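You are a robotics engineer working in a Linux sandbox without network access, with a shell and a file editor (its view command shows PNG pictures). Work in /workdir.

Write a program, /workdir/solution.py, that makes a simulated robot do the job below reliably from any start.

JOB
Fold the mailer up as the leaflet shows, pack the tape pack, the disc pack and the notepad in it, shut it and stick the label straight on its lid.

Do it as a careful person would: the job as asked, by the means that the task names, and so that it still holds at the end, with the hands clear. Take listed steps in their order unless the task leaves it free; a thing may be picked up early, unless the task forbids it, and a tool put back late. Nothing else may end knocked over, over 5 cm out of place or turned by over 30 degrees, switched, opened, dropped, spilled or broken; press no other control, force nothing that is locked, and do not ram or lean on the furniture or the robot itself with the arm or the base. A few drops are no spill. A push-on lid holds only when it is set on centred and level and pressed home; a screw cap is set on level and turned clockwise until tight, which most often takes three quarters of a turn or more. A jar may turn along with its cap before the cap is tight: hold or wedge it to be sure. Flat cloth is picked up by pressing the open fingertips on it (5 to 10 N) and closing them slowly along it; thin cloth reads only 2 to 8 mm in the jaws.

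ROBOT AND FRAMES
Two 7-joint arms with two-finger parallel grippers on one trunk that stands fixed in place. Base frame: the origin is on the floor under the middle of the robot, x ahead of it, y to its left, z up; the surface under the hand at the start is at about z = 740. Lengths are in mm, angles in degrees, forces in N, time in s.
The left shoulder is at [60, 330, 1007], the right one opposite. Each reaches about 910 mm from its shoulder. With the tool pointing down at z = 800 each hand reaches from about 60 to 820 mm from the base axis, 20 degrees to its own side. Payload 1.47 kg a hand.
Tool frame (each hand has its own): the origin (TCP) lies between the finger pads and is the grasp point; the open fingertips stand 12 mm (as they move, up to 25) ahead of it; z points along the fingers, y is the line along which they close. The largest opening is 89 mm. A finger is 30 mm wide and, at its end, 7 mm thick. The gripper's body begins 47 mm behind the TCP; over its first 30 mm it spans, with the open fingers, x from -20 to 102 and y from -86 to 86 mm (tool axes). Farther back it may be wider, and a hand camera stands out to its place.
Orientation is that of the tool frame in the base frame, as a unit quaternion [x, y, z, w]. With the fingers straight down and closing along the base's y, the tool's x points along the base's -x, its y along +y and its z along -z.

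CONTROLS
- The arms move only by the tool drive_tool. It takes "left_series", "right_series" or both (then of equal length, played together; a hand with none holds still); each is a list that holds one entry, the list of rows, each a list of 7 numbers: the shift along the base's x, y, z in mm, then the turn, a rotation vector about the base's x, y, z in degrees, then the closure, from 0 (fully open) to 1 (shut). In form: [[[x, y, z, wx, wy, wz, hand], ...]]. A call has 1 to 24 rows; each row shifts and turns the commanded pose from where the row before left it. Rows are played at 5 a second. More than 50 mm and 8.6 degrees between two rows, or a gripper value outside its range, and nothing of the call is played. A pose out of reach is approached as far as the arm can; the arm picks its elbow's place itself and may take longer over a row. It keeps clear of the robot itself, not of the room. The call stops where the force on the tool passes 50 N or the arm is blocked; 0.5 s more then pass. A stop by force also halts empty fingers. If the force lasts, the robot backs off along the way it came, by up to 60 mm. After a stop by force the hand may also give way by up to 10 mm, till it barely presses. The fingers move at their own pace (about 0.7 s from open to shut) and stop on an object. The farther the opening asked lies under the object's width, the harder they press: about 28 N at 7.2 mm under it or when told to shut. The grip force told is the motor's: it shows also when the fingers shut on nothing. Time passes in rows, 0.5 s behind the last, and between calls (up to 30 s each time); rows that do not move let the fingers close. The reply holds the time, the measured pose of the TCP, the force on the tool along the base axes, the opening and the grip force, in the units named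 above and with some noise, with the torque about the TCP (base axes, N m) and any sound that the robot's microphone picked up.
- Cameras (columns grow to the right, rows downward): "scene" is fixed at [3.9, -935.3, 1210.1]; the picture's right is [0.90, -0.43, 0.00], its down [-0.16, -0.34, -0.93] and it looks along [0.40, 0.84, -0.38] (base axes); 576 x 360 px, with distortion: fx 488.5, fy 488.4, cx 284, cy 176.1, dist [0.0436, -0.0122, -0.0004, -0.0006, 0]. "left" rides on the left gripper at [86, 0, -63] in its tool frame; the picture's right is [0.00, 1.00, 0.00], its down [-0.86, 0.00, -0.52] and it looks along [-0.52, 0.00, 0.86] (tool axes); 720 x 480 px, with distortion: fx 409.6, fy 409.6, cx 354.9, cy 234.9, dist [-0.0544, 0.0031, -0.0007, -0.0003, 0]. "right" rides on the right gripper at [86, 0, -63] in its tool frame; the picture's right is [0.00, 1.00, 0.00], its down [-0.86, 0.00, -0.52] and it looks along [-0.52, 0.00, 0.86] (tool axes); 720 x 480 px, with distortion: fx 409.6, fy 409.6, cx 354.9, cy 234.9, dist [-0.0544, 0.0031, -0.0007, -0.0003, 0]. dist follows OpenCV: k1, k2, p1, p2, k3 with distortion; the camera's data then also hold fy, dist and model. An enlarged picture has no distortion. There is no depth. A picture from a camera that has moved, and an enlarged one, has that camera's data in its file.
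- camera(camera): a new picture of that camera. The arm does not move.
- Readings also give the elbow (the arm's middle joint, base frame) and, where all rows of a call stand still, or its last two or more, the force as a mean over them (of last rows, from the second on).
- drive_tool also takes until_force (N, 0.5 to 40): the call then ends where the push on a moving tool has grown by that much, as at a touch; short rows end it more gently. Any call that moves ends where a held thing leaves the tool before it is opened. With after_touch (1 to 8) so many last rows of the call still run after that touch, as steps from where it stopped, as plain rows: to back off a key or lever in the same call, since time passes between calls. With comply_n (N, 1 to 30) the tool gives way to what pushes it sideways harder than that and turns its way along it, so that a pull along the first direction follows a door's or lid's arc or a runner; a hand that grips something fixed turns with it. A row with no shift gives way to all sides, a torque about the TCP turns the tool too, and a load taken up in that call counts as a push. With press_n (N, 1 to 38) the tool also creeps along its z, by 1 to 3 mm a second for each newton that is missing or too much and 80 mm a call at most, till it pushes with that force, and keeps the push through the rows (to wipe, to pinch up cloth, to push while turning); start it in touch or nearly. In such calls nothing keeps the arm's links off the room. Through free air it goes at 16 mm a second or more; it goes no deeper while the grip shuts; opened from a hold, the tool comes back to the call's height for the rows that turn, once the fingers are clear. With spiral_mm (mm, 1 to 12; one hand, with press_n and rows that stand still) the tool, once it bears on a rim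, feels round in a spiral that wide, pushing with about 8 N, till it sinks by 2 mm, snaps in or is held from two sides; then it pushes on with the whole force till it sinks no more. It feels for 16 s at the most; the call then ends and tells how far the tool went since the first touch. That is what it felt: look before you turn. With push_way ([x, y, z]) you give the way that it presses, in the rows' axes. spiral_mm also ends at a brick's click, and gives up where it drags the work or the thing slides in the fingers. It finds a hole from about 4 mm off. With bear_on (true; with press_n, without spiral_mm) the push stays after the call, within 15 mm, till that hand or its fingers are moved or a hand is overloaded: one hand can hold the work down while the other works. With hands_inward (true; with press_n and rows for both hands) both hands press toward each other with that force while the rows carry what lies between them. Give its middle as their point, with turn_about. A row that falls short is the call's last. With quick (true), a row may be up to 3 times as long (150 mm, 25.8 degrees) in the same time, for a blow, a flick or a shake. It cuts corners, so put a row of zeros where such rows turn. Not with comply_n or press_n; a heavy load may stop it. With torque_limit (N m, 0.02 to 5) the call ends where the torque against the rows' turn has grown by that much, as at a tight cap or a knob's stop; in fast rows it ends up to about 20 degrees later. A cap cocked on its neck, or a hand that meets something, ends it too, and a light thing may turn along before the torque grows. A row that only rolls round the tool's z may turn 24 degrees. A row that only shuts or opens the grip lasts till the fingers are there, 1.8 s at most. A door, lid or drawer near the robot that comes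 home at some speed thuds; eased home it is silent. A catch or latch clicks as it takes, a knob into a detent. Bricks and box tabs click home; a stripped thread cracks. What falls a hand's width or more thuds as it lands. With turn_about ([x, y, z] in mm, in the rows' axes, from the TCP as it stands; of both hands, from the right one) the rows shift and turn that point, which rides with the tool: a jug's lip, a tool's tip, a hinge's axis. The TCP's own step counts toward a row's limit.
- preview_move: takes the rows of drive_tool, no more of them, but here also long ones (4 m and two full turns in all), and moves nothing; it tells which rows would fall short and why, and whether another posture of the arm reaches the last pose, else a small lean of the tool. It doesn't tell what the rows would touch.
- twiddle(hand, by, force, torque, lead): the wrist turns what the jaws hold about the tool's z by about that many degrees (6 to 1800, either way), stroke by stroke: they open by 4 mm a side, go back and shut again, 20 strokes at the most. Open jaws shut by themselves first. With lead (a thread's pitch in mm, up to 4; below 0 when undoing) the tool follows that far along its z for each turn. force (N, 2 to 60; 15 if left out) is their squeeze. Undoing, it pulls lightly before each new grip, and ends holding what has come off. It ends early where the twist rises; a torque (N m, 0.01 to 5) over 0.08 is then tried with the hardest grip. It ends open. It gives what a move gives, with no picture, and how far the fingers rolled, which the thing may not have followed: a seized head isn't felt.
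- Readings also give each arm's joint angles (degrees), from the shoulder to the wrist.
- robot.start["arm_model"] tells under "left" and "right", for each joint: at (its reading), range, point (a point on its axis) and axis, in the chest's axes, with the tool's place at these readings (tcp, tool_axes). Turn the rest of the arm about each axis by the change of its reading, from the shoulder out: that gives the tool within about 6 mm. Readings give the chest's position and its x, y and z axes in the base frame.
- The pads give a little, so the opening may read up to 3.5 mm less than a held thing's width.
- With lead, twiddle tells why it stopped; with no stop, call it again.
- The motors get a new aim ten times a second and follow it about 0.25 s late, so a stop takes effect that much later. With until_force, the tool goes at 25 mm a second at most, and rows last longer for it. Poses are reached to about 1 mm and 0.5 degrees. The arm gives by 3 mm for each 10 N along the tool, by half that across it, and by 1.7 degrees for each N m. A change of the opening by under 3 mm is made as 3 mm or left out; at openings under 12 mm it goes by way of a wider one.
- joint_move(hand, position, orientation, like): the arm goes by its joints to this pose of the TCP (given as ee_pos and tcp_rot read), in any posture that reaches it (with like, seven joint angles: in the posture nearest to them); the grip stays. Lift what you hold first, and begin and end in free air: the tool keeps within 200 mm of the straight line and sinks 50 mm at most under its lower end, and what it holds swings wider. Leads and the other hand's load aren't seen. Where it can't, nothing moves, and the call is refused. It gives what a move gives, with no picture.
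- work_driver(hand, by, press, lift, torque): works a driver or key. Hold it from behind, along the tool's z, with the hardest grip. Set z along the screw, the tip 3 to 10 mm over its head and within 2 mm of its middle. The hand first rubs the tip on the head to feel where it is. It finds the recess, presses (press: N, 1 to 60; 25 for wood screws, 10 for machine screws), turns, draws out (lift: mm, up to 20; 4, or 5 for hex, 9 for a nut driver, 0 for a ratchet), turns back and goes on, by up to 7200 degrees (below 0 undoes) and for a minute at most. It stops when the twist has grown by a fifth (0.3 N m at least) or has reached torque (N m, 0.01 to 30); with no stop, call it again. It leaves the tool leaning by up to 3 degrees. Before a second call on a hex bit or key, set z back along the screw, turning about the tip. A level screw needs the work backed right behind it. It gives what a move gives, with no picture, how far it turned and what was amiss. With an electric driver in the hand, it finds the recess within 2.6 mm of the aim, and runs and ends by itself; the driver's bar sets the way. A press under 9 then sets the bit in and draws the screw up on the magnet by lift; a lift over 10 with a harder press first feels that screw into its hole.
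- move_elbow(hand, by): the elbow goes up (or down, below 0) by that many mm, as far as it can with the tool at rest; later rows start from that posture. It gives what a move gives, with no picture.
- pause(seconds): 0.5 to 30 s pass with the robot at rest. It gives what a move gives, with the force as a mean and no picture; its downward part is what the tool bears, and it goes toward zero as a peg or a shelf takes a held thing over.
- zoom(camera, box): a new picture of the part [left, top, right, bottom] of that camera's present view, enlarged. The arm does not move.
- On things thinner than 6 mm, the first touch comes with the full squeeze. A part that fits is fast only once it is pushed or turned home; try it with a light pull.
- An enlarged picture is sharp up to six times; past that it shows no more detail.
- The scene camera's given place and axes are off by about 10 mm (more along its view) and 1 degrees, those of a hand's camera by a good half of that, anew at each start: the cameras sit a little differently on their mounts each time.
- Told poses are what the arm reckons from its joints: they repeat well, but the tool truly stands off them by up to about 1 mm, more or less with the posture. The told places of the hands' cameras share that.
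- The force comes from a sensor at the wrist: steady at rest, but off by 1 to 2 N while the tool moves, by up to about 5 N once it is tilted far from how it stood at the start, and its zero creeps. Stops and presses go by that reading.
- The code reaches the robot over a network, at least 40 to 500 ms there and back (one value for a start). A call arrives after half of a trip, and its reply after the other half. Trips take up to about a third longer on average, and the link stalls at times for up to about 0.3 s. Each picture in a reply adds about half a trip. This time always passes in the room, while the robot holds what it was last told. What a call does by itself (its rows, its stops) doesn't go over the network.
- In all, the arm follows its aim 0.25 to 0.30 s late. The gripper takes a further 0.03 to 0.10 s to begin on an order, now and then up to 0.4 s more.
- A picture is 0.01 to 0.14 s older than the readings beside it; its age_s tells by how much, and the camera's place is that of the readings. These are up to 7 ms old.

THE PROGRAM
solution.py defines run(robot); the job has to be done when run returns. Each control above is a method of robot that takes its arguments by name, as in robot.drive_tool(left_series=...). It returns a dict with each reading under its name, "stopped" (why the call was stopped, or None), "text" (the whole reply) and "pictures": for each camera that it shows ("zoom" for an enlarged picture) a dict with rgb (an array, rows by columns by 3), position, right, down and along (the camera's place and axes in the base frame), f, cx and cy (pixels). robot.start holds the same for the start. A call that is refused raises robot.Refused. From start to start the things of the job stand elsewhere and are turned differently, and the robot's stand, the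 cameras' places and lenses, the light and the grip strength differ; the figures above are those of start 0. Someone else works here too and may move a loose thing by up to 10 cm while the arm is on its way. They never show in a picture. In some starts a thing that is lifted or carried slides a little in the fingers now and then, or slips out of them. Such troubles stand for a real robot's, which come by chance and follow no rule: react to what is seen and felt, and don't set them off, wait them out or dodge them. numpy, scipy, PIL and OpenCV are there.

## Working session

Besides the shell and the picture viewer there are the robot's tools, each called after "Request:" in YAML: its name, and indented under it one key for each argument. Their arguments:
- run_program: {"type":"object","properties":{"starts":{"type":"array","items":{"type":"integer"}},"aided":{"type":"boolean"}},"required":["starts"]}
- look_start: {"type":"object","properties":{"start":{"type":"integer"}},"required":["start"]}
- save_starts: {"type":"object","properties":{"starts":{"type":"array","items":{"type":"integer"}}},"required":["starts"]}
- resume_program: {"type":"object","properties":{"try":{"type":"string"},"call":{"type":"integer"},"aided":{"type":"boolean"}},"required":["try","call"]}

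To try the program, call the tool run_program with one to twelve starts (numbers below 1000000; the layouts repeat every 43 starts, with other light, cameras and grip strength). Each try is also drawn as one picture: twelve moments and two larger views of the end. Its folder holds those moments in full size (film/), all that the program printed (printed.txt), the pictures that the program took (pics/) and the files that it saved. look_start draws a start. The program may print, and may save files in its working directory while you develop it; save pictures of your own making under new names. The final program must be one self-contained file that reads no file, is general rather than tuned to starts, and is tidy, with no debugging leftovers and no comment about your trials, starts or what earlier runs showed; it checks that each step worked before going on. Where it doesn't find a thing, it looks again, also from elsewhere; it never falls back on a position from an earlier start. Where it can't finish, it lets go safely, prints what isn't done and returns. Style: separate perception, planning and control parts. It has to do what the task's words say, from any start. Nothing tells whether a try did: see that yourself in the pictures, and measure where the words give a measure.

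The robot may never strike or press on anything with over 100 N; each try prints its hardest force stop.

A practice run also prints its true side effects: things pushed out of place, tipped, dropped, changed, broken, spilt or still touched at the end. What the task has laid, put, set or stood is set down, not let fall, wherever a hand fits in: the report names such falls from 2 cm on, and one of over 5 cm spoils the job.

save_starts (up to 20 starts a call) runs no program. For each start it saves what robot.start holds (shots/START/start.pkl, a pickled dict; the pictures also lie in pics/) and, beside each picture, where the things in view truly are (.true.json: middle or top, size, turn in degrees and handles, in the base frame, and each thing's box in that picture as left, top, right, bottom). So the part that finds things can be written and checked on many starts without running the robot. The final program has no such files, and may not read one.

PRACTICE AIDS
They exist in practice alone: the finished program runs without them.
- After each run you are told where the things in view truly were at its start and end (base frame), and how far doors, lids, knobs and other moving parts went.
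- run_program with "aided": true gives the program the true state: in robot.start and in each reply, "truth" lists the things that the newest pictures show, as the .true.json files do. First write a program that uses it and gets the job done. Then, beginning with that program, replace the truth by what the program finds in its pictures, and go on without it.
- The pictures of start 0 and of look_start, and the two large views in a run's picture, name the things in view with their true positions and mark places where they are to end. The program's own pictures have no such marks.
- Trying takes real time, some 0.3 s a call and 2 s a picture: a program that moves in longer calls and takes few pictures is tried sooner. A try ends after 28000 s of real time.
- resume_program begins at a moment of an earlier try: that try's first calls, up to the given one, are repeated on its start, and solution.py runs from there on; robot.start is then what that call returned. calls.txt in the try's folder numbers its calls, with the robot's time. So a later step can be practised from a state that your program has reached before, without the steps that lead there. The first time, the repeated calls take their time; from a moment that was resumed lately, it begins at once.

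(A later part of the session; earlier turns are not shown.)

```bash
cd /workdir; cat src/f_pack.py src/d_eyes.py
```

```text
# ---------------------------------------------------------------- control: packing

class Packer(Work):
    """Stacks the goods in the middle of the mailer, clear of where its wings and flap go in."""

    TIP_HEIGHT, SQUEEZE = 5.5, 4.0
    FLOORS = (MAT, 0)

    @staticmethod
    def lean(thing):
        return 0 if thing is TAPE_PACK else 10

    def seat(self, thing, floor):
        """The pose in which the left hand sets a thing down on this height, and where it comes down from."""
        z = floor + self.TIP_HEIGHT
        if thing is TAPE_PACK:
            seat = self.box.pose(LEFT, (-16, 0, z), 90)
            return seat, seat.shifted(self.box.way(-16, 0, 96 - z))
        seat = self.box.pose(LEFT, (4, 0, z), 0, (-self.lean(thing), 0))
        return seat, seat.shifted(self.box.way(-8, 0, 90 - z))

    def astride(self, thing, place):
        """The pose of the open left hand that grips a thing across its width when it shuts."""
        _, width, height = thing.size
        heading, lean = 315 + wrap(place.heading - 315, 180), self.lean(thing)
        grip = Pose(place.point(0, 0, self.TIP_HEIGHT - height), heading, lean * vec(cos(heading), sin(heading)), width)
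        return Pose.of_tool(grip.tcp, grip.rotation, width + 24, heading)

    def pick(self, thing):
        """Returns whether the thing is in the left hand. It may be moved at any time, so the hand keeps looking."""
        arms, eyes, width = self.arms, self.eyes, thing.size[1]
        place = eyes.places.get(thing.name) or eyes.search(LEFT, thing, self.FLOORS)
        view = eyes.view(LEFT, self.astride(thing, place).backed(170))
        place = eyes.spot(view, thing, place.origin, 130, self.FLOORS) or eyes.search(LEFT, thing, self.FLOORS)
        wide = self.astride(thing, place)
        arms.move(LEFT, raised(LEFT, wide, TABLE + 130), wide.shifted(0, 0, 35))
        place = eyes.confirm(eyes.view(LEFT), thing, self.FLOORS)
        if not place:
            return False
        wide = self.astride(thing, place)
        arms.move(LEFT, wide.shifted(0, 0, 20), speed=70)
        if arms.touch(LEFT, wide.tip - arms.aim[LEFT].tip, 4, 25):
            return False
        if abs(arms.jaws(LEFT, width - self.SQUEEZE) - width) > 3.5 or not arms.holds(LEFT):
            return False
        arms.shift(LEFT, 0, 0, 30, speed=70)
        return arms.holds(LEFT)

    def put(self, thing, floor):
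        """Returns whether the thing was still in the hand when it was set down."""
        arms, width = self.arms, thing.size[1]
        seat, above = (pose.but(opening=width - self.SQUEEZE) for pose in self.seat(thing, floor))
        outside, beside = above.but(tip=self.box.point(-50, 280, 90)), above.shifted(self.box.way(0, 200, 0))
        for leg, speed in (([raised(LEFT, arms.aim[LEFT], TABLE + 90), outside], 150), ([beside, above], 200),
                           ([seat.shifted(0, 0, 8)], 80)):
            if arms.drive({LEFT: leg}, speed) or not arms.holds(LEFT):
                return False
        arms.touch(LEFT, (0, 0, -14), 2.5)
        arms.jaws(LEFT, width + 10)
        arms.move(LEFT, arms.aim[LEFT].shifted(0, 0, 16), above.but(opening=width + 10), speed=90)
        arms.move(LEFT, above.but(tip=self.box.point(-45, 100, 115), opening=width + 10))
        return True

    def is_packed(self, thing, floor):
        """Whether a thing lies in the tray. If it is not on top of the stack, it is looked for all around."""
        place = (self.eyes.spot(self.check_tray(), thing, self.box.origin, 70, (floor,))
                 or self.eyes.search(LEFT, thing, (floor, *self.FLOORS)))
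        return all(abs(self.box.local(place.origin))[:2] < (HALF_DEPTH, HALF_WIDTH))

    def pack_thing(self, thing, floor):
        arms = self.arms
        for _ in range(5):
            picked = self.pick(thing)
            if not (picked and self.put(thing, floor)):
                arms.set_down(LEFT)
                arms.shift(LEFT, 0, 0, 60)
            if picked:
                self.eyes.places[thing.name] = Frame(arms.aim[LEFT].tip, 0)
                if self.is_packed(thing, floor):
                    return
        raise Failure(f"the {thing.name} could not be packed")

    def pack(self):
        floor = CARD
        for thing in GOODS:
            self.pack_thing(thing, floor)
            floor += thing.size[2]


# ---------------------------------------------------------------- control: looking

def overlook(hand, point, turn, lean=CAMERA_TILT, heading=0):
    """The pose that puts a hand's camera at a point. With the full lean it looks straight down."""
    heading += 180 + SIDE[hand] * turn
    pose = Pose((0, 0, 0), heading, (-lean * cos(heading), -lean * sin(heading)), OPEN)
    return pose.shifted(point - pose.tcp - pose.rotation.apply(CAMERA_PLACE))


class Eyes:
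    """Takes the hand cameras to where they see, and keeps what was last known of the mailer and the things."""

    SURE, FAIRLY_SURE, LIKELY = 0.55, 0.42, 0.32

    def __init__(self, arms):
        self.arms = arms
        self.mounts = {hand: np.zeros(6) for hand in SIDE}
        self.mailer = None
        self.places = {}

    def view(self, hand, pose=None):
        if pose:
            self.arms.travel(hand, pose)
        picture = self.arms.call("camera", camera=hand)["pictures"][hand]
        return View(picture, hand, self.mounts[hand], self.arms.width(hand))

    def survey(self):
        """Find the blank, and the cameras' true mounts by seeing it from several sides. Returns the pictures."""
        for x in (490, 420, 600):
            views = [self.view(hand, overlook(hand, vec(x, side * 200, 1280), 180)) for hand, side in SIDE.items()]
            blank = find_blank(views)
            if not blank:
                continue
            middle = blank.frame.point(70, 0, 0)
            for hand, side in SIDE.items():
                self.arms.park(OTHER[hand])
                views += [self.view(hand, pose) for pose in (
                    overlook(hand, middle + (0, 0, 440), 180), overlook(hand, middle + (0, 0, 400), 90),
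                    overlook(hand, middle + (-190, side * 50, 370), 20, 0))]
            self.mailer, mounts = fit_outline(views, blank, calibrate=list(SIDE))
            if self.mailer.agreement > 0.8:
                self.mounts = mounts
                for view in views:
                    view.mount = mounts[view.hand]
                return views
        raise Failure("the flat mailer was not found")

    def fit_mailer(self, view, free=(), headings=(0,)):
        """The mailer as a picture shows it: near where it was, or else wherever it has got to."""
        near = fit_outline([view], self.mailer, free)[0]
        if near.agreement > 0.85:
            return near
        moved = fit_outline([view], match_silhouette([view], self.mailer, free, headings), free)[0]
        return max(near, moved, key=lambda mailer: mailer.agreement)

    def check_mailer(self, hand, free=()):
        """Look from a hand's own side, and take over the mailer's place and its free folds. Returns the picture."""
        side = SIDE[hand]
        for place, turn in (((10, side * 200, 400), 270), ((90, side * 190, 420), 245), ((-50, side * 250, 440), 270)):
            box = Frame(self.mailer.frame.origin, np.clip(self.mailer.frame.heading, -10, 10))
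            view = self.view(hand, overlook(hand, box.point(place), turn, 0, box.heading))
            seen = self.fit_mailer(view, free, (0, -25, 25))
            if seen.agreement > 0.6:
                self.mailer = seen
                return view
        raise Failure("the mailer does not have the shape that it should have by now")

    def spot(self, view, thing, near, radius, floors):
        """The frame of a thing's top, if a picture shows it lying on one of the floors near a point."""
        sureness, place = best(find_thing(view, thing, top_of(thing, near, floor), radius) for floor in floors)
        if sureness < self.SURE:
            return None
        self.places[thing.name] = place
        return place

    def glimpse(self, view, thing, frame, leeway, widest):
        """The frame of a print that is seen too aslant or too bent for its edges to be judged, or None."""
        drawn = sketch(thing, 1.5)
        likeness, place = best(match_print(view, turned, drawn, leeway, 1.5) for turned in turns(frame, widest, 0.5))
        return place if likeness > self.LIKELY else None

    def confirm(self, view, thing, floors):
        """The frame of a thing's top, if a close picture shows it on one of the floors where it was last seen."""
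        last = self.places[thing.name]
        sureness, place = best(confirm_thing(view, thing, Frame(top_of(thing, last.origin, floor), last.heading))
                               for floor in floors)
        return place if sureness > self.FAIRLY_SURE else None

    def search(self, hand, thing, floors):
        """Look for a thing from above, first where it was last seen and then all over this hand's side."""
        side = SIDE[hand]
        spots = [(x, side * y) for y in (420, 240, 60) for x in (400, 580)]
        if thing.name in self.places:
            spots.insert(0, self.places[thing.name].origin[:2])
        for x, y in spots:
            view = self.view(hand, overlook(hand, vec(max(x, 330), y - side * 60, TABLE + 400), 90, 20))
            if place := self.spot(view, thing, (x, y), 280, floors):
                return place
        raise Failure(f"the {thing.name} was not found")


class Work:
    """What all steps of the job share."""

    def __init__(self, arms, eyes, site):
        self.arms, self.eyes, self.site = arms, eyes, site

    @property
    def box(self):
        return self.eyes.mailer.frame

    @property
    def folds(self):
        return self.eyes.mailer.folds

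    def folded(self, angles):
        self.folds.update(angles)

    def insist(self, step, free):
        """Do a step. If it fails, let go, see how the mailer and its free folds stand now, and do it again."""
        for _ in range(2):
            try:
                return step()
            except Failure:
                for hand in SIDE:
                    self.arms.let_go(hand)
                self.eyes.check_mailer(LEFT, free)
                self.arms.park(LEFT)
        return step()

    def must_hold(self, hand, part):
        if not self.arms.holds(hand):
            raise Failure(f"the {hand} hand has no hold of the {part}")

    def hold_down(self, force):
        """Bear on what lies under the left hand. The push is aimed aslant, since the arm gives sideways under it."""
        self.arms.touch(LEFT, (0, 0, -20))
        self.arms.bear(LEFT, force, (-0.48, 0.28, -1))

    def hover(self, hand, stance, height):
        """Take up a stance over the mailer, and again if this hand's camera shows it to have been moved."""
        for _ in range(3):
            self.arms.move_both({mover: [pose] for mover, pose in stance(height).items()})
            seen = self.eyes.fit_mailer(self.eyes.view(hand), headings=(0, -25, 25))
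            if seen.agreement < 0.6:
                raise Failure("the mailer is not where it was")
            if np.linalg.norm(seen.frame.origin - self.box.origin) < 5:
                return
            self.eyes.mailer = seen
            self.arms.move_both({mover: [self.arms.aim[mover].shifted(0, 0, 20)] for mover in SIDE})
        raise Failure("the mailer does not stay in its place")

    def carry(self, hand, station):
        """Slide the mailer over the table to a station by what a hand holds of it."""
        path = [self.arms.aim[hand]]
        for goal in self.site.route(self.box, station):
            start, grip = self.box, path[-1]
            turn = goal.heading - start.heading
            path += [grip.turned(start.origin, about_z(turn * part)).shifted((goal.origin - start.origin) * part)
                     for part in np.linspace(0, 1, 2 + int(abs(turn) / 3))[1:]]
            self.eyes.mailer.frame = goal
        self.arms.move(hand, *path[1:], speed=70)

    def wall_grip(self, hand, opening=0.0):
        """The pose of a hand on the front end of a side wall, leaning away from the lid."""
        return self.box.pose(hand, (-28, SIDE[hand] * 100, 48), 0, (-22, 0), opening)

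    def take_wall(self, hand):
        ready = self.wall_grip(hand, 40)
        self.arms.travel(hand, ready.backed(110))
        self.arms.move(hand, ready.backed(50))
        self.arms.move(hand, ready, self.wall_grip(hand), self.wall_grip(hand), speed=80)
        self.must_hold(hand, "side wall")

    def leave_wall(self, hand):
        self.arms.move(hand, self.wall_grip(hand, 34), speed=40)
        self.arms.move(hand, self.arms.aim[hand].backed(110))

    def check_tray(self):
        """Look at the folded tray, and slide it back if it has been moved off its station. Returns the picture."""
        view = self.eyes.check_mailer(LEFT, ("lid",))
        if np.linalg.norm(self.box.origin - self.site.place(FOR_PACKING).origin) < 25 and abs(self.box.heading) < 7:
            return view
        self.take_wall(LEFT)
        self.carry(LEFT, FOR_PACKING)
        self.leave_wall(LEFT)
        return self.eyes.check_mailer(LEFT, ("lid",))
```

```bash
cd /workdir; cat src/c_sight.py
```

```text
# ---------------------------------------------------------------- perception

class View:
    """A hand camera's picture without distortion.

    mount corrects the told place of the camera: a shift in mm and a turn in degrees, in the camera's axes.
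    """

    def __init__(self, picture, hand, mount, opening):
        self.hand, self.mount = hand, mount
        self.lens = np.array([[picture["f"], 0, picture["cx"]], [0, picture["fy"], picture["cy"]], [0, 0, 1]])
        self.told = np.array(picture["position"]), np.array([picture[axis] for axis in ("right", "down", "along")])
        self.rgb = cv2.undistort(picture["rgb"], self.lens, np.array(picture["dist"])).astype(np.float32)
        self.blurred = {}
        self.clear = np.ones(self.rgb.shape[:2], np.uint8)
        for side in SIDE.values():
            finger = [(x, side * y, z) for x in (-19, 19)
                      for y, z in ((opening / 2 - 2, reach(opening) + 3), (opening / 2 + 12, reach(opening) + 3),
                                   (opening / 2 - 2, -25), (opening / 2 + 24, -25))]
            seen = (np.array(finger) - CAMERA_PLACE) @ CAMERA_AXES.T @ self.lens.T
            cv2.fillConvexPoly(self.clear, cv2.convexHull((seen[:, :2] / seen[:, 2:]).astype(np.int32)), 0)

    def camera(self, mount=None):
        """The camera's position and its axes as rows."""
        mount = self.mount if mount is None else mount
        position, axes = self.told
        return position + mount[:3] @ axes, cv2.Rodrigues(np.radians(mount[3:]))[0] @ axes

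    def pixels(self, points, mount=None):
        position, axes = self.camera(mount)
        seen = (points - position) @ axes.T @ self.lens.T
        return seen[..., :2] / np.maximum(seen[..., 2:], 5)

    def facing(self, pairs):
        """Of points on the card's two faces, paired along the first axis, which face is turned to the camera."""
        return (((pairs[1] - pairs[0]) * (self.told[0] - pairs[0])).sum(-1) > 0).astype(int)

    def points(self, pixels, height):
        """Where the lines of sight through pixels meet a level plane."""
        position, axes = self.camera()
        rays = np.c_[pixels, np.ones(len(pixels))] @ np.linalg.inv(self.lens).T @ axes
        return position + rays * ((height - position[2]) / np.minimum(rays[:, 2:], -0.05))

    def sample(self, image, pixels):
        pixels = pixels.astype(np.float32)
        return cv2.remap(image, pixels[..., 0], pixels[..., 1], cv2.INTER_LINEAR)

    def plan(self, frame, half, pitch):
        """The level plane round a frame's origin as a picture, and which of it is seen.

        It reaches half pixels of pitch mm to each side, with x along the columns and y along the rows.
        """
        position, axes = self.camera()
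        corner = frame.point(-half * pitch, -half * pitch, 0)
        plane = np.c_[frame.way(pitch, 0, 0), frame.way(0, pitch, 0), corner - position]
        blur = round(0.4 * pitch * self.lens[0, 0] / np.linalg.norm(frame.origin - position), 1)
        if blur not in self.blurred:
            self.blurred[blur] = cv2.GaussianBlur(self.rgb, (0, 0), blur) if blur > 0.3 else self.rgb
        rgb, seen = (cv2.warpPerspective(image, self.lens @ axes @ plane, (2 * half + 1,) * 2,
                                         flags=cv2.INTER_LINEAR | cv2.WARP_INVERSE_MAP)
                     for image in (self.blurred[blur], self.clear))
        steps_x, steps_y = np.meshgrid(*[np.arange(2 * half + 1)] * 2, sparse=True)
        depth = axes[2] @ plane
        return rgb, (seen > 0) & (depth[0] * steps_x + depth[1] * steps_y + depth[2] > 0)


def tints(rgb):
    """Red against green, green against blue, and brightness. The first two change little with the light."""
    red, green, blue = np.moveaxis(rgb + 4, -1, 0)
    return np.log(red / green), np.log(green / blue), rgb.max(-1)


def is_card(rgb):
    red, _, bright = tints(rgb)
    return (red > 0.6) & (bright > 30)


def is_table(rgb):
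    """Which pixels look like the wood that fills most of a picture."""
    red, yellow, bright = tints(rgb)
    wood = (red > 0.05) & (red < 0.4) & (yellow > 0.15) & (bright > 90)
    if not wood.any():
        return wood
    paler = np.where(bright > 250, 0.13, 0.08)
    return (red < 0.6) & (yellow > np.median(yellow[wood]) - paler) & (bright > 0.72 * np.median(bright[wood]))


def largest_patch(mask):
    count, labels, stats, _ = cv2.connectedComponentsWithStats(mask.astype(np.uint8))
    return labels == 1 + np.argmax(stats[1:, cv2.CC_STAT_AREA]) if count > 1 else mask


def rim(outline, pitch=6):
    """Points along an outline, each with its neighbour 1 mm on."""
    corners = np.array(outline, float)
    points = []
    for start, end in zip(corners, np.roll(corners, -1, 0)):
        length = np.linalg.norm(end - start)
        for along in np.arange(min(pitch, length) / 2, length - 1, pitch):
            points.append([start + (end - start) * (along + ahead) / length for ahead in (0, 1)])
    return np.array(points)


def both_faces(flat):
    """Flat points on the card's underside and on its upper side, along a new first axis."""
    flat = np.asarray(flat, float)
    return np.stack([np.concatenate([flat, np.full(flat.shape[:-1] + (1,), z)], -1) for z in (0, CARD)])


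CORNERS = {name: both_faces(panel[3]) for name, panel in PANELS.items()}
RIMS = {name: both_faces(rim(panel[3])) for name, panel in PANELS.items()}


class Mailer:
    """The mailer's frame and fold angles, and how much of its outline the pictures bore out."""

    def __init__(self, frame, folds, agreement=0.0):
        self.frame, self.folds, self.agreement = frame, dict(folds), agreement

    def changed(self, change, free):
        """The mailer shifted by x and y, turned, and with the free folds bent further."""
        frame = Frame(self.frame.origin + (*change[:2], 0), self.frame.heading + change[2])
        bent = {name: self.folds.get(name, 0) + by for name, by in zip(free, change[3:])}
        return Mailer(frame, {**self.folds, **bent})

    def placed(self, parts):
        """Points of each panel, given flat, in the base frame."""
        turn, placed = about_z(self.frame.heading).as_matrix(), placements(self.folds)
        return [points @ (turn @ placed[name][0]).T + turn @ placed[name][1] + self.frame.origin
                for name, points in parts.items()]

    def silhouette(self, view, mount=None, scale=1.0):
        """Where a picture would show the card's red faces. Its cut edges are not red."""
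        drawn = np.zeros((int(view.rgb.shape[0] * scale), int(view.rgb.shape[1] * scale)), np.uint8)
        for faces in self.placed(CORNERS):
            face = view.pixels(faces[view.facing(faces[:, 0])], mount)
            cv2.fillPoly(drawn, [np.clip(((face + 0.5) * scale - 0.5) * 8, -1e5, 1e5).astype(np.int32)], 1, shift=3)
        return drawn


def match_silhouette(views, guess, free=(), headings=(0,)):
    """The mailer near a guess whose silhouette best covers the red in the pictures."""
    scale = 0.25
    shrunk = [[cv2.resize(mask.astype(np.float32), None, fx=scale, fy=scale, interpolation=cv2.INTER_AREA)
               for mask in (is_card(view.rgb) & (view.clear > 0), view.clear & (view.rgb.max(-1) > 55))]
              for view in views]

    def cover(change):
        mailer = guess.changed(change, free)
        return sum(((2 * red - known) * mailer.silhouette(view, scale=scale)).sum()
                   for view, (red, known) in zip(views, shrunk))

    def climb(change, strides):
        best = cover(change)
        for stride in strides:
            for _ in range(8):
                before = best
                for step in np.diag([1, 1, 0.4] + [0.8] * len(free)) * stride:
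                    for trial in (change + step, change - step):
                        if (score := cover(trial)) > best:
                            best, change = score, trial
                if best == before:
                    break
        return best, change

    starts = [climb(vec(0, 0, heading, *[0] * len(free)), (32, 16)) for heading in headings]
    return guess.changed(climb(max(starts, key=lambda start: start[0])[1], (8, 4, 2))[1], free)


def is_folded(view, mailer, panel):
    """Whether a panel covers the red in a picture better at the angle that it should have than unfolded."""
    gain = (2.0 * is_card(view.rgb) - (view.rgb.max(-1) > 55)) * view.clear
    unfolded = Mailer(mailer.frame, {**mailer.folds, panel: 0})
    return (gain * mailer.silhouette(view)).sum() >= (gain * unfolded.silhouette(view)).sum()


def outline_edges(view, mailer, mount, span):
    """Look across the mailer's outline for the edge of the red, up to span pixels either way.

    Returns the rim points that could be judged (face and index), their outward normals in the picture,
    and how far along these the edge lies from the picture's origin (NaN where there is none).
    """
    points = np.concatenate(mailer.placed(RIMS), 1)
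    pixels = view.pixels(points, mount)
    along = pixels[1, :, 1] - pixels[1, :, 0]
    length = np.linalg.norm(along, axis=1, keepdims=True)
    index = np.tile(np.flatnonzero(length > 0.35), 2)
    normal = (along[:, ::-1] * (1, -1) / np.maximum(length, 1e-6))[index]
    normal[len(index) // 2:] *= -1
    face = view.facing(points[:, index, 0])
    place = pixels[face, index, 0]

    def across(image, offsets):
        return view.sample(image, place[:, None] + normal[:, None] * np.array(offsets)[:, None])

    drawn = mailer.silhouette(view, mount).astype(np.float32)
    keep = (across(drawn, (2.5, 4, 6)).max(1) < 0.3) & (across(drawn, (-2.5, -4)).min(1) > 0.7)
    keep &= (across(view.clear, (-6, 0, 6)).min(1) > 0) & (across(view.rgb, (-4, 4)).max(-1).min(1) > 55)
    if not keep.any():
        return face[keep], index[keep], normal[keep], np.zeros(0)
    face, index, normal, place = face[keep], index[keep], normal[keep], place[keep]
    offsets = np.arange(-span - 3, span + 4)
    profile = np.clip(tints(across(view.rgb, offsets))[0], 0.3, 0.85)
    drop = profile[:, :-6] - profile[:, 6:]
    nearest = np.argmax(drop * (1 - 0.4 * abs(offsets[3:-3]) / span), 1)
    window = np.take_along_axis(profile, nearest[:, None] + np.arange(7), 1)
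    falls = np.maximum(window[:, :-1] - window[:, 1:], 0)
    offset = nearest - span + falls @ np.arange(-2.5, 3) / np.maximum(falls.sum(1), 1e-6)
    return face, index, normal, np.where(drop.max(1) > 0.3, (place * normal).sum(1) + offset, np.nan)


def fit_outline(views, guess, free=(), calibrate=()):
    """Refine a guess of the mailer on the edges in the pictures, and with it the mounts of the named cameras.

    Returns the mailer and the mounts.
    """
    count = 3 + len(free)
    spread = vec(30, 30, 10, *[15] * len(free), *[5, 5, 5, 0.6, 0.6, 0.6] * len(calibrate))
    values = np.zeros(len(spread))

    def unpack(values):
        mounts = {view.hand: view.mount for view in views}
        mounts.update({hand: values[count + 6 * k:count + 6 * k + 6] for k, hand in enumerate(calibrate)})
        return guess.changed(values[:count], free), mounts

    def misses(values):
        mailer, mounts = unpack(values)
        points = np.concatenate(mailer.placed(RIMS), 1)[:, :, 0]
        return np.concatenate([(view.pixels(points[face, index], mounts[view.hand]) * normal).sum(1) - edge
                               for view, (face, index, normal, edge) in zip(views, edges)])

    for span in (18, 12, 8, 5, 4, 4):
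        mailer, mounts = unpack(values)
        edges = [outline_edges(view, mailer, mounts[view.hand], span) for view in views]
        miss = misses(values)
        found = np.isfinite(miss)
        if found.sum() < 12:
            return guess.changed(np.zeros(count), free), mounts
        slopes = np.stack([(misses(values + step) - miss)[found] / step.sum() for step in np.diag(spread / 100)], 1)
        change = np.zeros(len(values))
        for _ in range(6):
            weight = 0.2 / (1 + ((miss[found] + slopes @ change) / (span / 5)) ** 2)
            change = -np.linalg.solve((slopes.T * weight) @ slopes + np.diag(spread ** -2),
                                      (slopes.T * weight) @ miss[found] + values / spread ** 2)
        values = values + change
    mailer, mounts = unpack(values)
    mailer.agreement = float(np.mean(np.nan_to_num(abs(misses(values)), nan=99) < 2.5))
    return mailer, mounts


def find_blank(views):
    """The flat mailer, wherever it lies in the pictures, or None."""
    patches = [largest_patch(is_card(view.rgb)) for view in views]
    view, patch = max(zip(views, patches), key=lambda pair: pair[1].sum())
    if patch.sum() < 5000:
        return None
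    middle = view.points(np.argwhere(patch)[::20, ::-1], TABLE).mean(0)
    guess = match_silhouette(views, Mailer(Frame(middle, 0), {}), headings=range(-180, 180, 30))
    blank = fit_outline(views, guess)[0]
    return blank if blank.agreement > 0.3 else None


AGAINST_GLARE = vec((1, -1, 0), (0.5, 0.5, -1), (0.25, 0.25, 0.25))


def sketch(thing, pitch):
    """A thing's top as its print would look in a plan."""
    fine = 4 / pitch
    half = (np.array(thing.size[:2]) / 2 / pitch - 0.5).astype(int)
    x, y = np.meshgrid(*[(np.arange(8 * count + 4) - 4 * count - 1.5) / fine for count in half])
    drawn = np.full(x.shape + (3,), thing.ground, np.float32)
    for shade, *shape in thing.marks:
        if len(shape) == 3:
            drawn[np.hypot(x - shape[0], y - shape[1]) < shape[2]] = shade
        else:
            drawn[(x > shape[0]) & (x < shape[1]) & (y > shape[2]) & (y < shape[3])] = shade
    return cv2.GaussianBlur(cv2.resize(drawn, tuple(map(int, 2 * half + 1)), interpolation=cv2.INTER_AREA), (0, 0), 0.6)


def match_print(view, frame, drawn, leeway, pitch):
    """Slide a sketch round a frame's origin. Returns its best likeness, from 0 to 1, and its frame there."""
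    slide, rows, columns = int(leeway / pitch), drawn.shape[0] // 2, drawn.shape[1] // 2
    half = slide + max(rows, columns)
    rgb, seen = view.plan(frame, half, pitch)
    part = np.s_[half - slide - rows:half + slide + rows + 1, half - slide - columns:half + slide + columns + 1]
    likeness = cv2.matchTemplate(cv2.transform(rgb[part], AGAINST_GLARE), cv2.transform(drawn, AGAINST_GLARE),
                                 cv2.TM_CCOEFF_NORMED)
    inner = np.s_[half - slide:half + slide + 1, half - slide:half + slide + 1]
    box = drawn.shape[1::-1]
    spread = cv2.blur(rgb[..., 1] ** 2, box) - cv2.blur(rgb[..., 1], box) ** 2
    likeness *= ((cv2.blur(seen.astype(np.float32), box) > 0.85) & (spread > 150))[inner]
    y, x = np.unravel_index(likeness.argmax(), likeness.shape)
    return float(likeness.max()), Frame(frame.point((x - slide) * pitch, (y - slide) * pitch, 0), frame.heading)


def match_edges(view, frame, size, leeway, pitch):
    """Slide a rectangle round a frame's origin. Returns how well edges bear it out, from 0 to 1, and its frame."""
    half_x, half_y = (int(round(length / 2 / pitch)) for length in size[:2])
    slide = int(leeway / pitch)
    half = max(half_x, half_y) + slide + 3
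    rgb, seen = view.plan(frame, half, pitch)
    logs = cv2.GaussianBlur(np.log(rgb + 10), (0, 0), 1)
    seen = cv2.erode(seen.astype(np.uint8), np.ones((5, 5))).astype(np.float32)
    score = 1
    for across, side, places in (((1, 0), (1, 2 * half_y + 1), ((half_x, 0), (-half_x, 0))),
                                 ((0, 1), (2 * half_x + 1, 1), ((0, half_y), (0, -half_y)))):
        edges = np.tanh(abs(cv2.Sobel(logs, cv2.CV_32F, *across)).sum(-1) / (4 * pitch))
        strength = np.maximum(cv2.blur(edges * seen, side), 0) / np.maximum(cv2.blur(seen, side), 0.7)
        for x, y in places:
            score *= strength[half + y - slide:half + y + slide + 1, half + x - slide:half + x + slide + 1] ** 0.25
    y, x = np.unravel_index(score.argmax(), score.shape)
    return float(score.max()), Frame(frame.point((x - slide) * pitch, (y - slide) * pitch, 0), frame.heading)


def best(matches):
    return max(matches, key=lambda match: match[0])


def turns(frame, widest, step):
    return [Frame(frame.origin, frame.heading + turn) for turn in steps(-widest, widest, step)]


def confirm_thing(view, thing, frame):
    """Settle the frame of a thing's top on its edges. Returns how sure the find is, from 0 to 1, and that frame."""
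    frame = best(match_edges(view, turned, thing.size, 4, 1) for turned in turns(frame, 6, 1.5))[1]
    edges, frame = best(match_edges(view, turned, thing.size, 1.5, 0.5) for turned in turns(frame, 1.5, 0.5))
    return match_print(view, frame, sketch(thing, 1.5), 1.5, 1.5)[0] * min(edges / 0.45, 1), frame


def find_thing(view, thing, near, radius):
    """Look for a thing whose top lies as high as the point near and within radius of it.

    Returns how sure the find is, from 0 to 1, and the frame of its top, with x the way that its print reads.
    """
    rough, fine = sketch(thing, 3), sketch(thing, 1.5)
    matches = [match_print(view, frame, rough, radius, 3) for frame in turns(Frame(near, 0), 175, 10)]
    finds, tried = [], []
    for _, frame in sorted(matches, key=lambda match: -match[0]):
        if len(tried) < 6 and all(np.linalg.norm(frame.point(30, 0, 0) - other) > 15 for other in tried):
            tried.append(frame.point(30, 0, 0))
            turned = best(match_print(view, turned, fine, 8, 1.5) for turned in turns(frame, 16, 2))[1]
            finds += [confirm_thing(view, thing, guess) for guess in (frame, turned)]
    return best(finds)


def signed_distances(mask):
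    """For each pixel, how far outside a mask it lies. Inside, that is below zero."""
    outside, inside = (cv2.distanceTransform(part.astype(np.uint8), cv2.DIST_L2, 5) for part in (~mask, mask))
    return outside - inside


def paper_at(view, point):
    """The patch of white paper that a picture shows at a point, with its print filled in, or None."""
    column, row = map(int, view.pixels(point))
    red, yellow, bright = tints(cv2.GaussianBlur(view.rgb, (0, 0), 1))
    near = np.s_[row - 25:row + 25, column - 25:column + 25]
    blank = bright[near] >= np.median(bright[near])
    own_red, own_yellow, own_bright = (np.median(tint[near][blank]) for tint in (red, yellow, bright))
    if own_red > 0.3:
        return None
    white = (red < 0.3) & (yellow < own_yellow + 0.12) & (bright > 0.68 * own_bright)
    white = cv2.morphologyEx(white.astype(np.uint8), cv2.MORPH_OPEN, np.ones((3, 3)))
    outlines = [outline for outline in cv2.findContours(white, cv2.RETR_EXTERNAL, cv2.CHAIN_APPROX_NONE)[0]
                if cv2.pointPolygonTest(outline, (column, row), False) > 0 and cv2.contourArea(outline) > 3000]
    return cv2.fillPoly(np.zeros_like(white), outlines, 1) > 0 if outlines else None


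def find_drooping(view, flat, size, held):
    """Look for a sheet that droops from a held point. flat is a guess of the frame that it would have if it did not.

    Returns the better frame that fits its outline, or None if no sheet hangs there.
    """
    paper = paper_at(view, flat.origin + 0.4 * (held - flat.origin) - (0, 0, 12))
    if paper is None:
        return None
    outside = signed_distances(paper)
    edge = both_faces(rim(mirrored([(-size[0] / 2, size[1] / 2), (size[0] / 2, size[1] / 2)]))[:, 0])[0]
    edge = edge[np.linalg.norm(edge - flat.local(held), axis=1) > 25]
    usual, spread = vec(0, 0, 0, 40, 10, 12), vec(8, 8, 10, 15, 15, 10)

    def misses(values):
        x, y, turn, way, slope, curl = values
        points = flat.point(x, y, 0) + about_z(flat.heading + turn).apply(edge)
        along = flat.way(cos(way), sin(way), 0)
        length = np.maximum((points - held) @ along, 0)[:, None]
        dip = slope + curl * length / 100
        points += length * ((cos(dip) - 1) * along - sin(dip) * (0, 0, 1))
        return np.r_[view.sample(outside, view.pixels(points)[None])[0], 1.5 * (values - usual) / spread]

    def slopes(values):
        return np.stack([(misses(values + step) - misses(values - step)) / 2 / step.sum()
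                         for step in np.diag(spread / 20)], 1)

    fits = [least_squares(misses, usual + (0, 0, 0, 0, steeper, 0), slopes, loss="soft_l1", x_scale=spread, max_nfev=40)
            for steeper in (0, 20, 50)]
    x, y, turn = min(fits, key=lambda fit: fit.cost).x[:3]
    return Frame(flat.point(x, y, 0), flat.heading + turn)


def taken_places(views, frame, half, pitch):
    """A plan of the table, true where the pictures show something other than its bare top or the mailer."""
    seen = bare = 0
    for view in views:
        rgb, shown = view.plan(frame, half, pitch)
        seen, bare = seen + shown, bare + (shown & (is_table(rgb) | is_card(rgb)))
    closed = cv2.morphologyEx((bare < 0.35 * seen).astype(np.uint8), cv2.MORPH_CLOSE, np.ones((3, 3)))
    return cv2.morphologyEx(closed, cv2.MORPH_OPEN, np.ones((5, 5))) > 0
```

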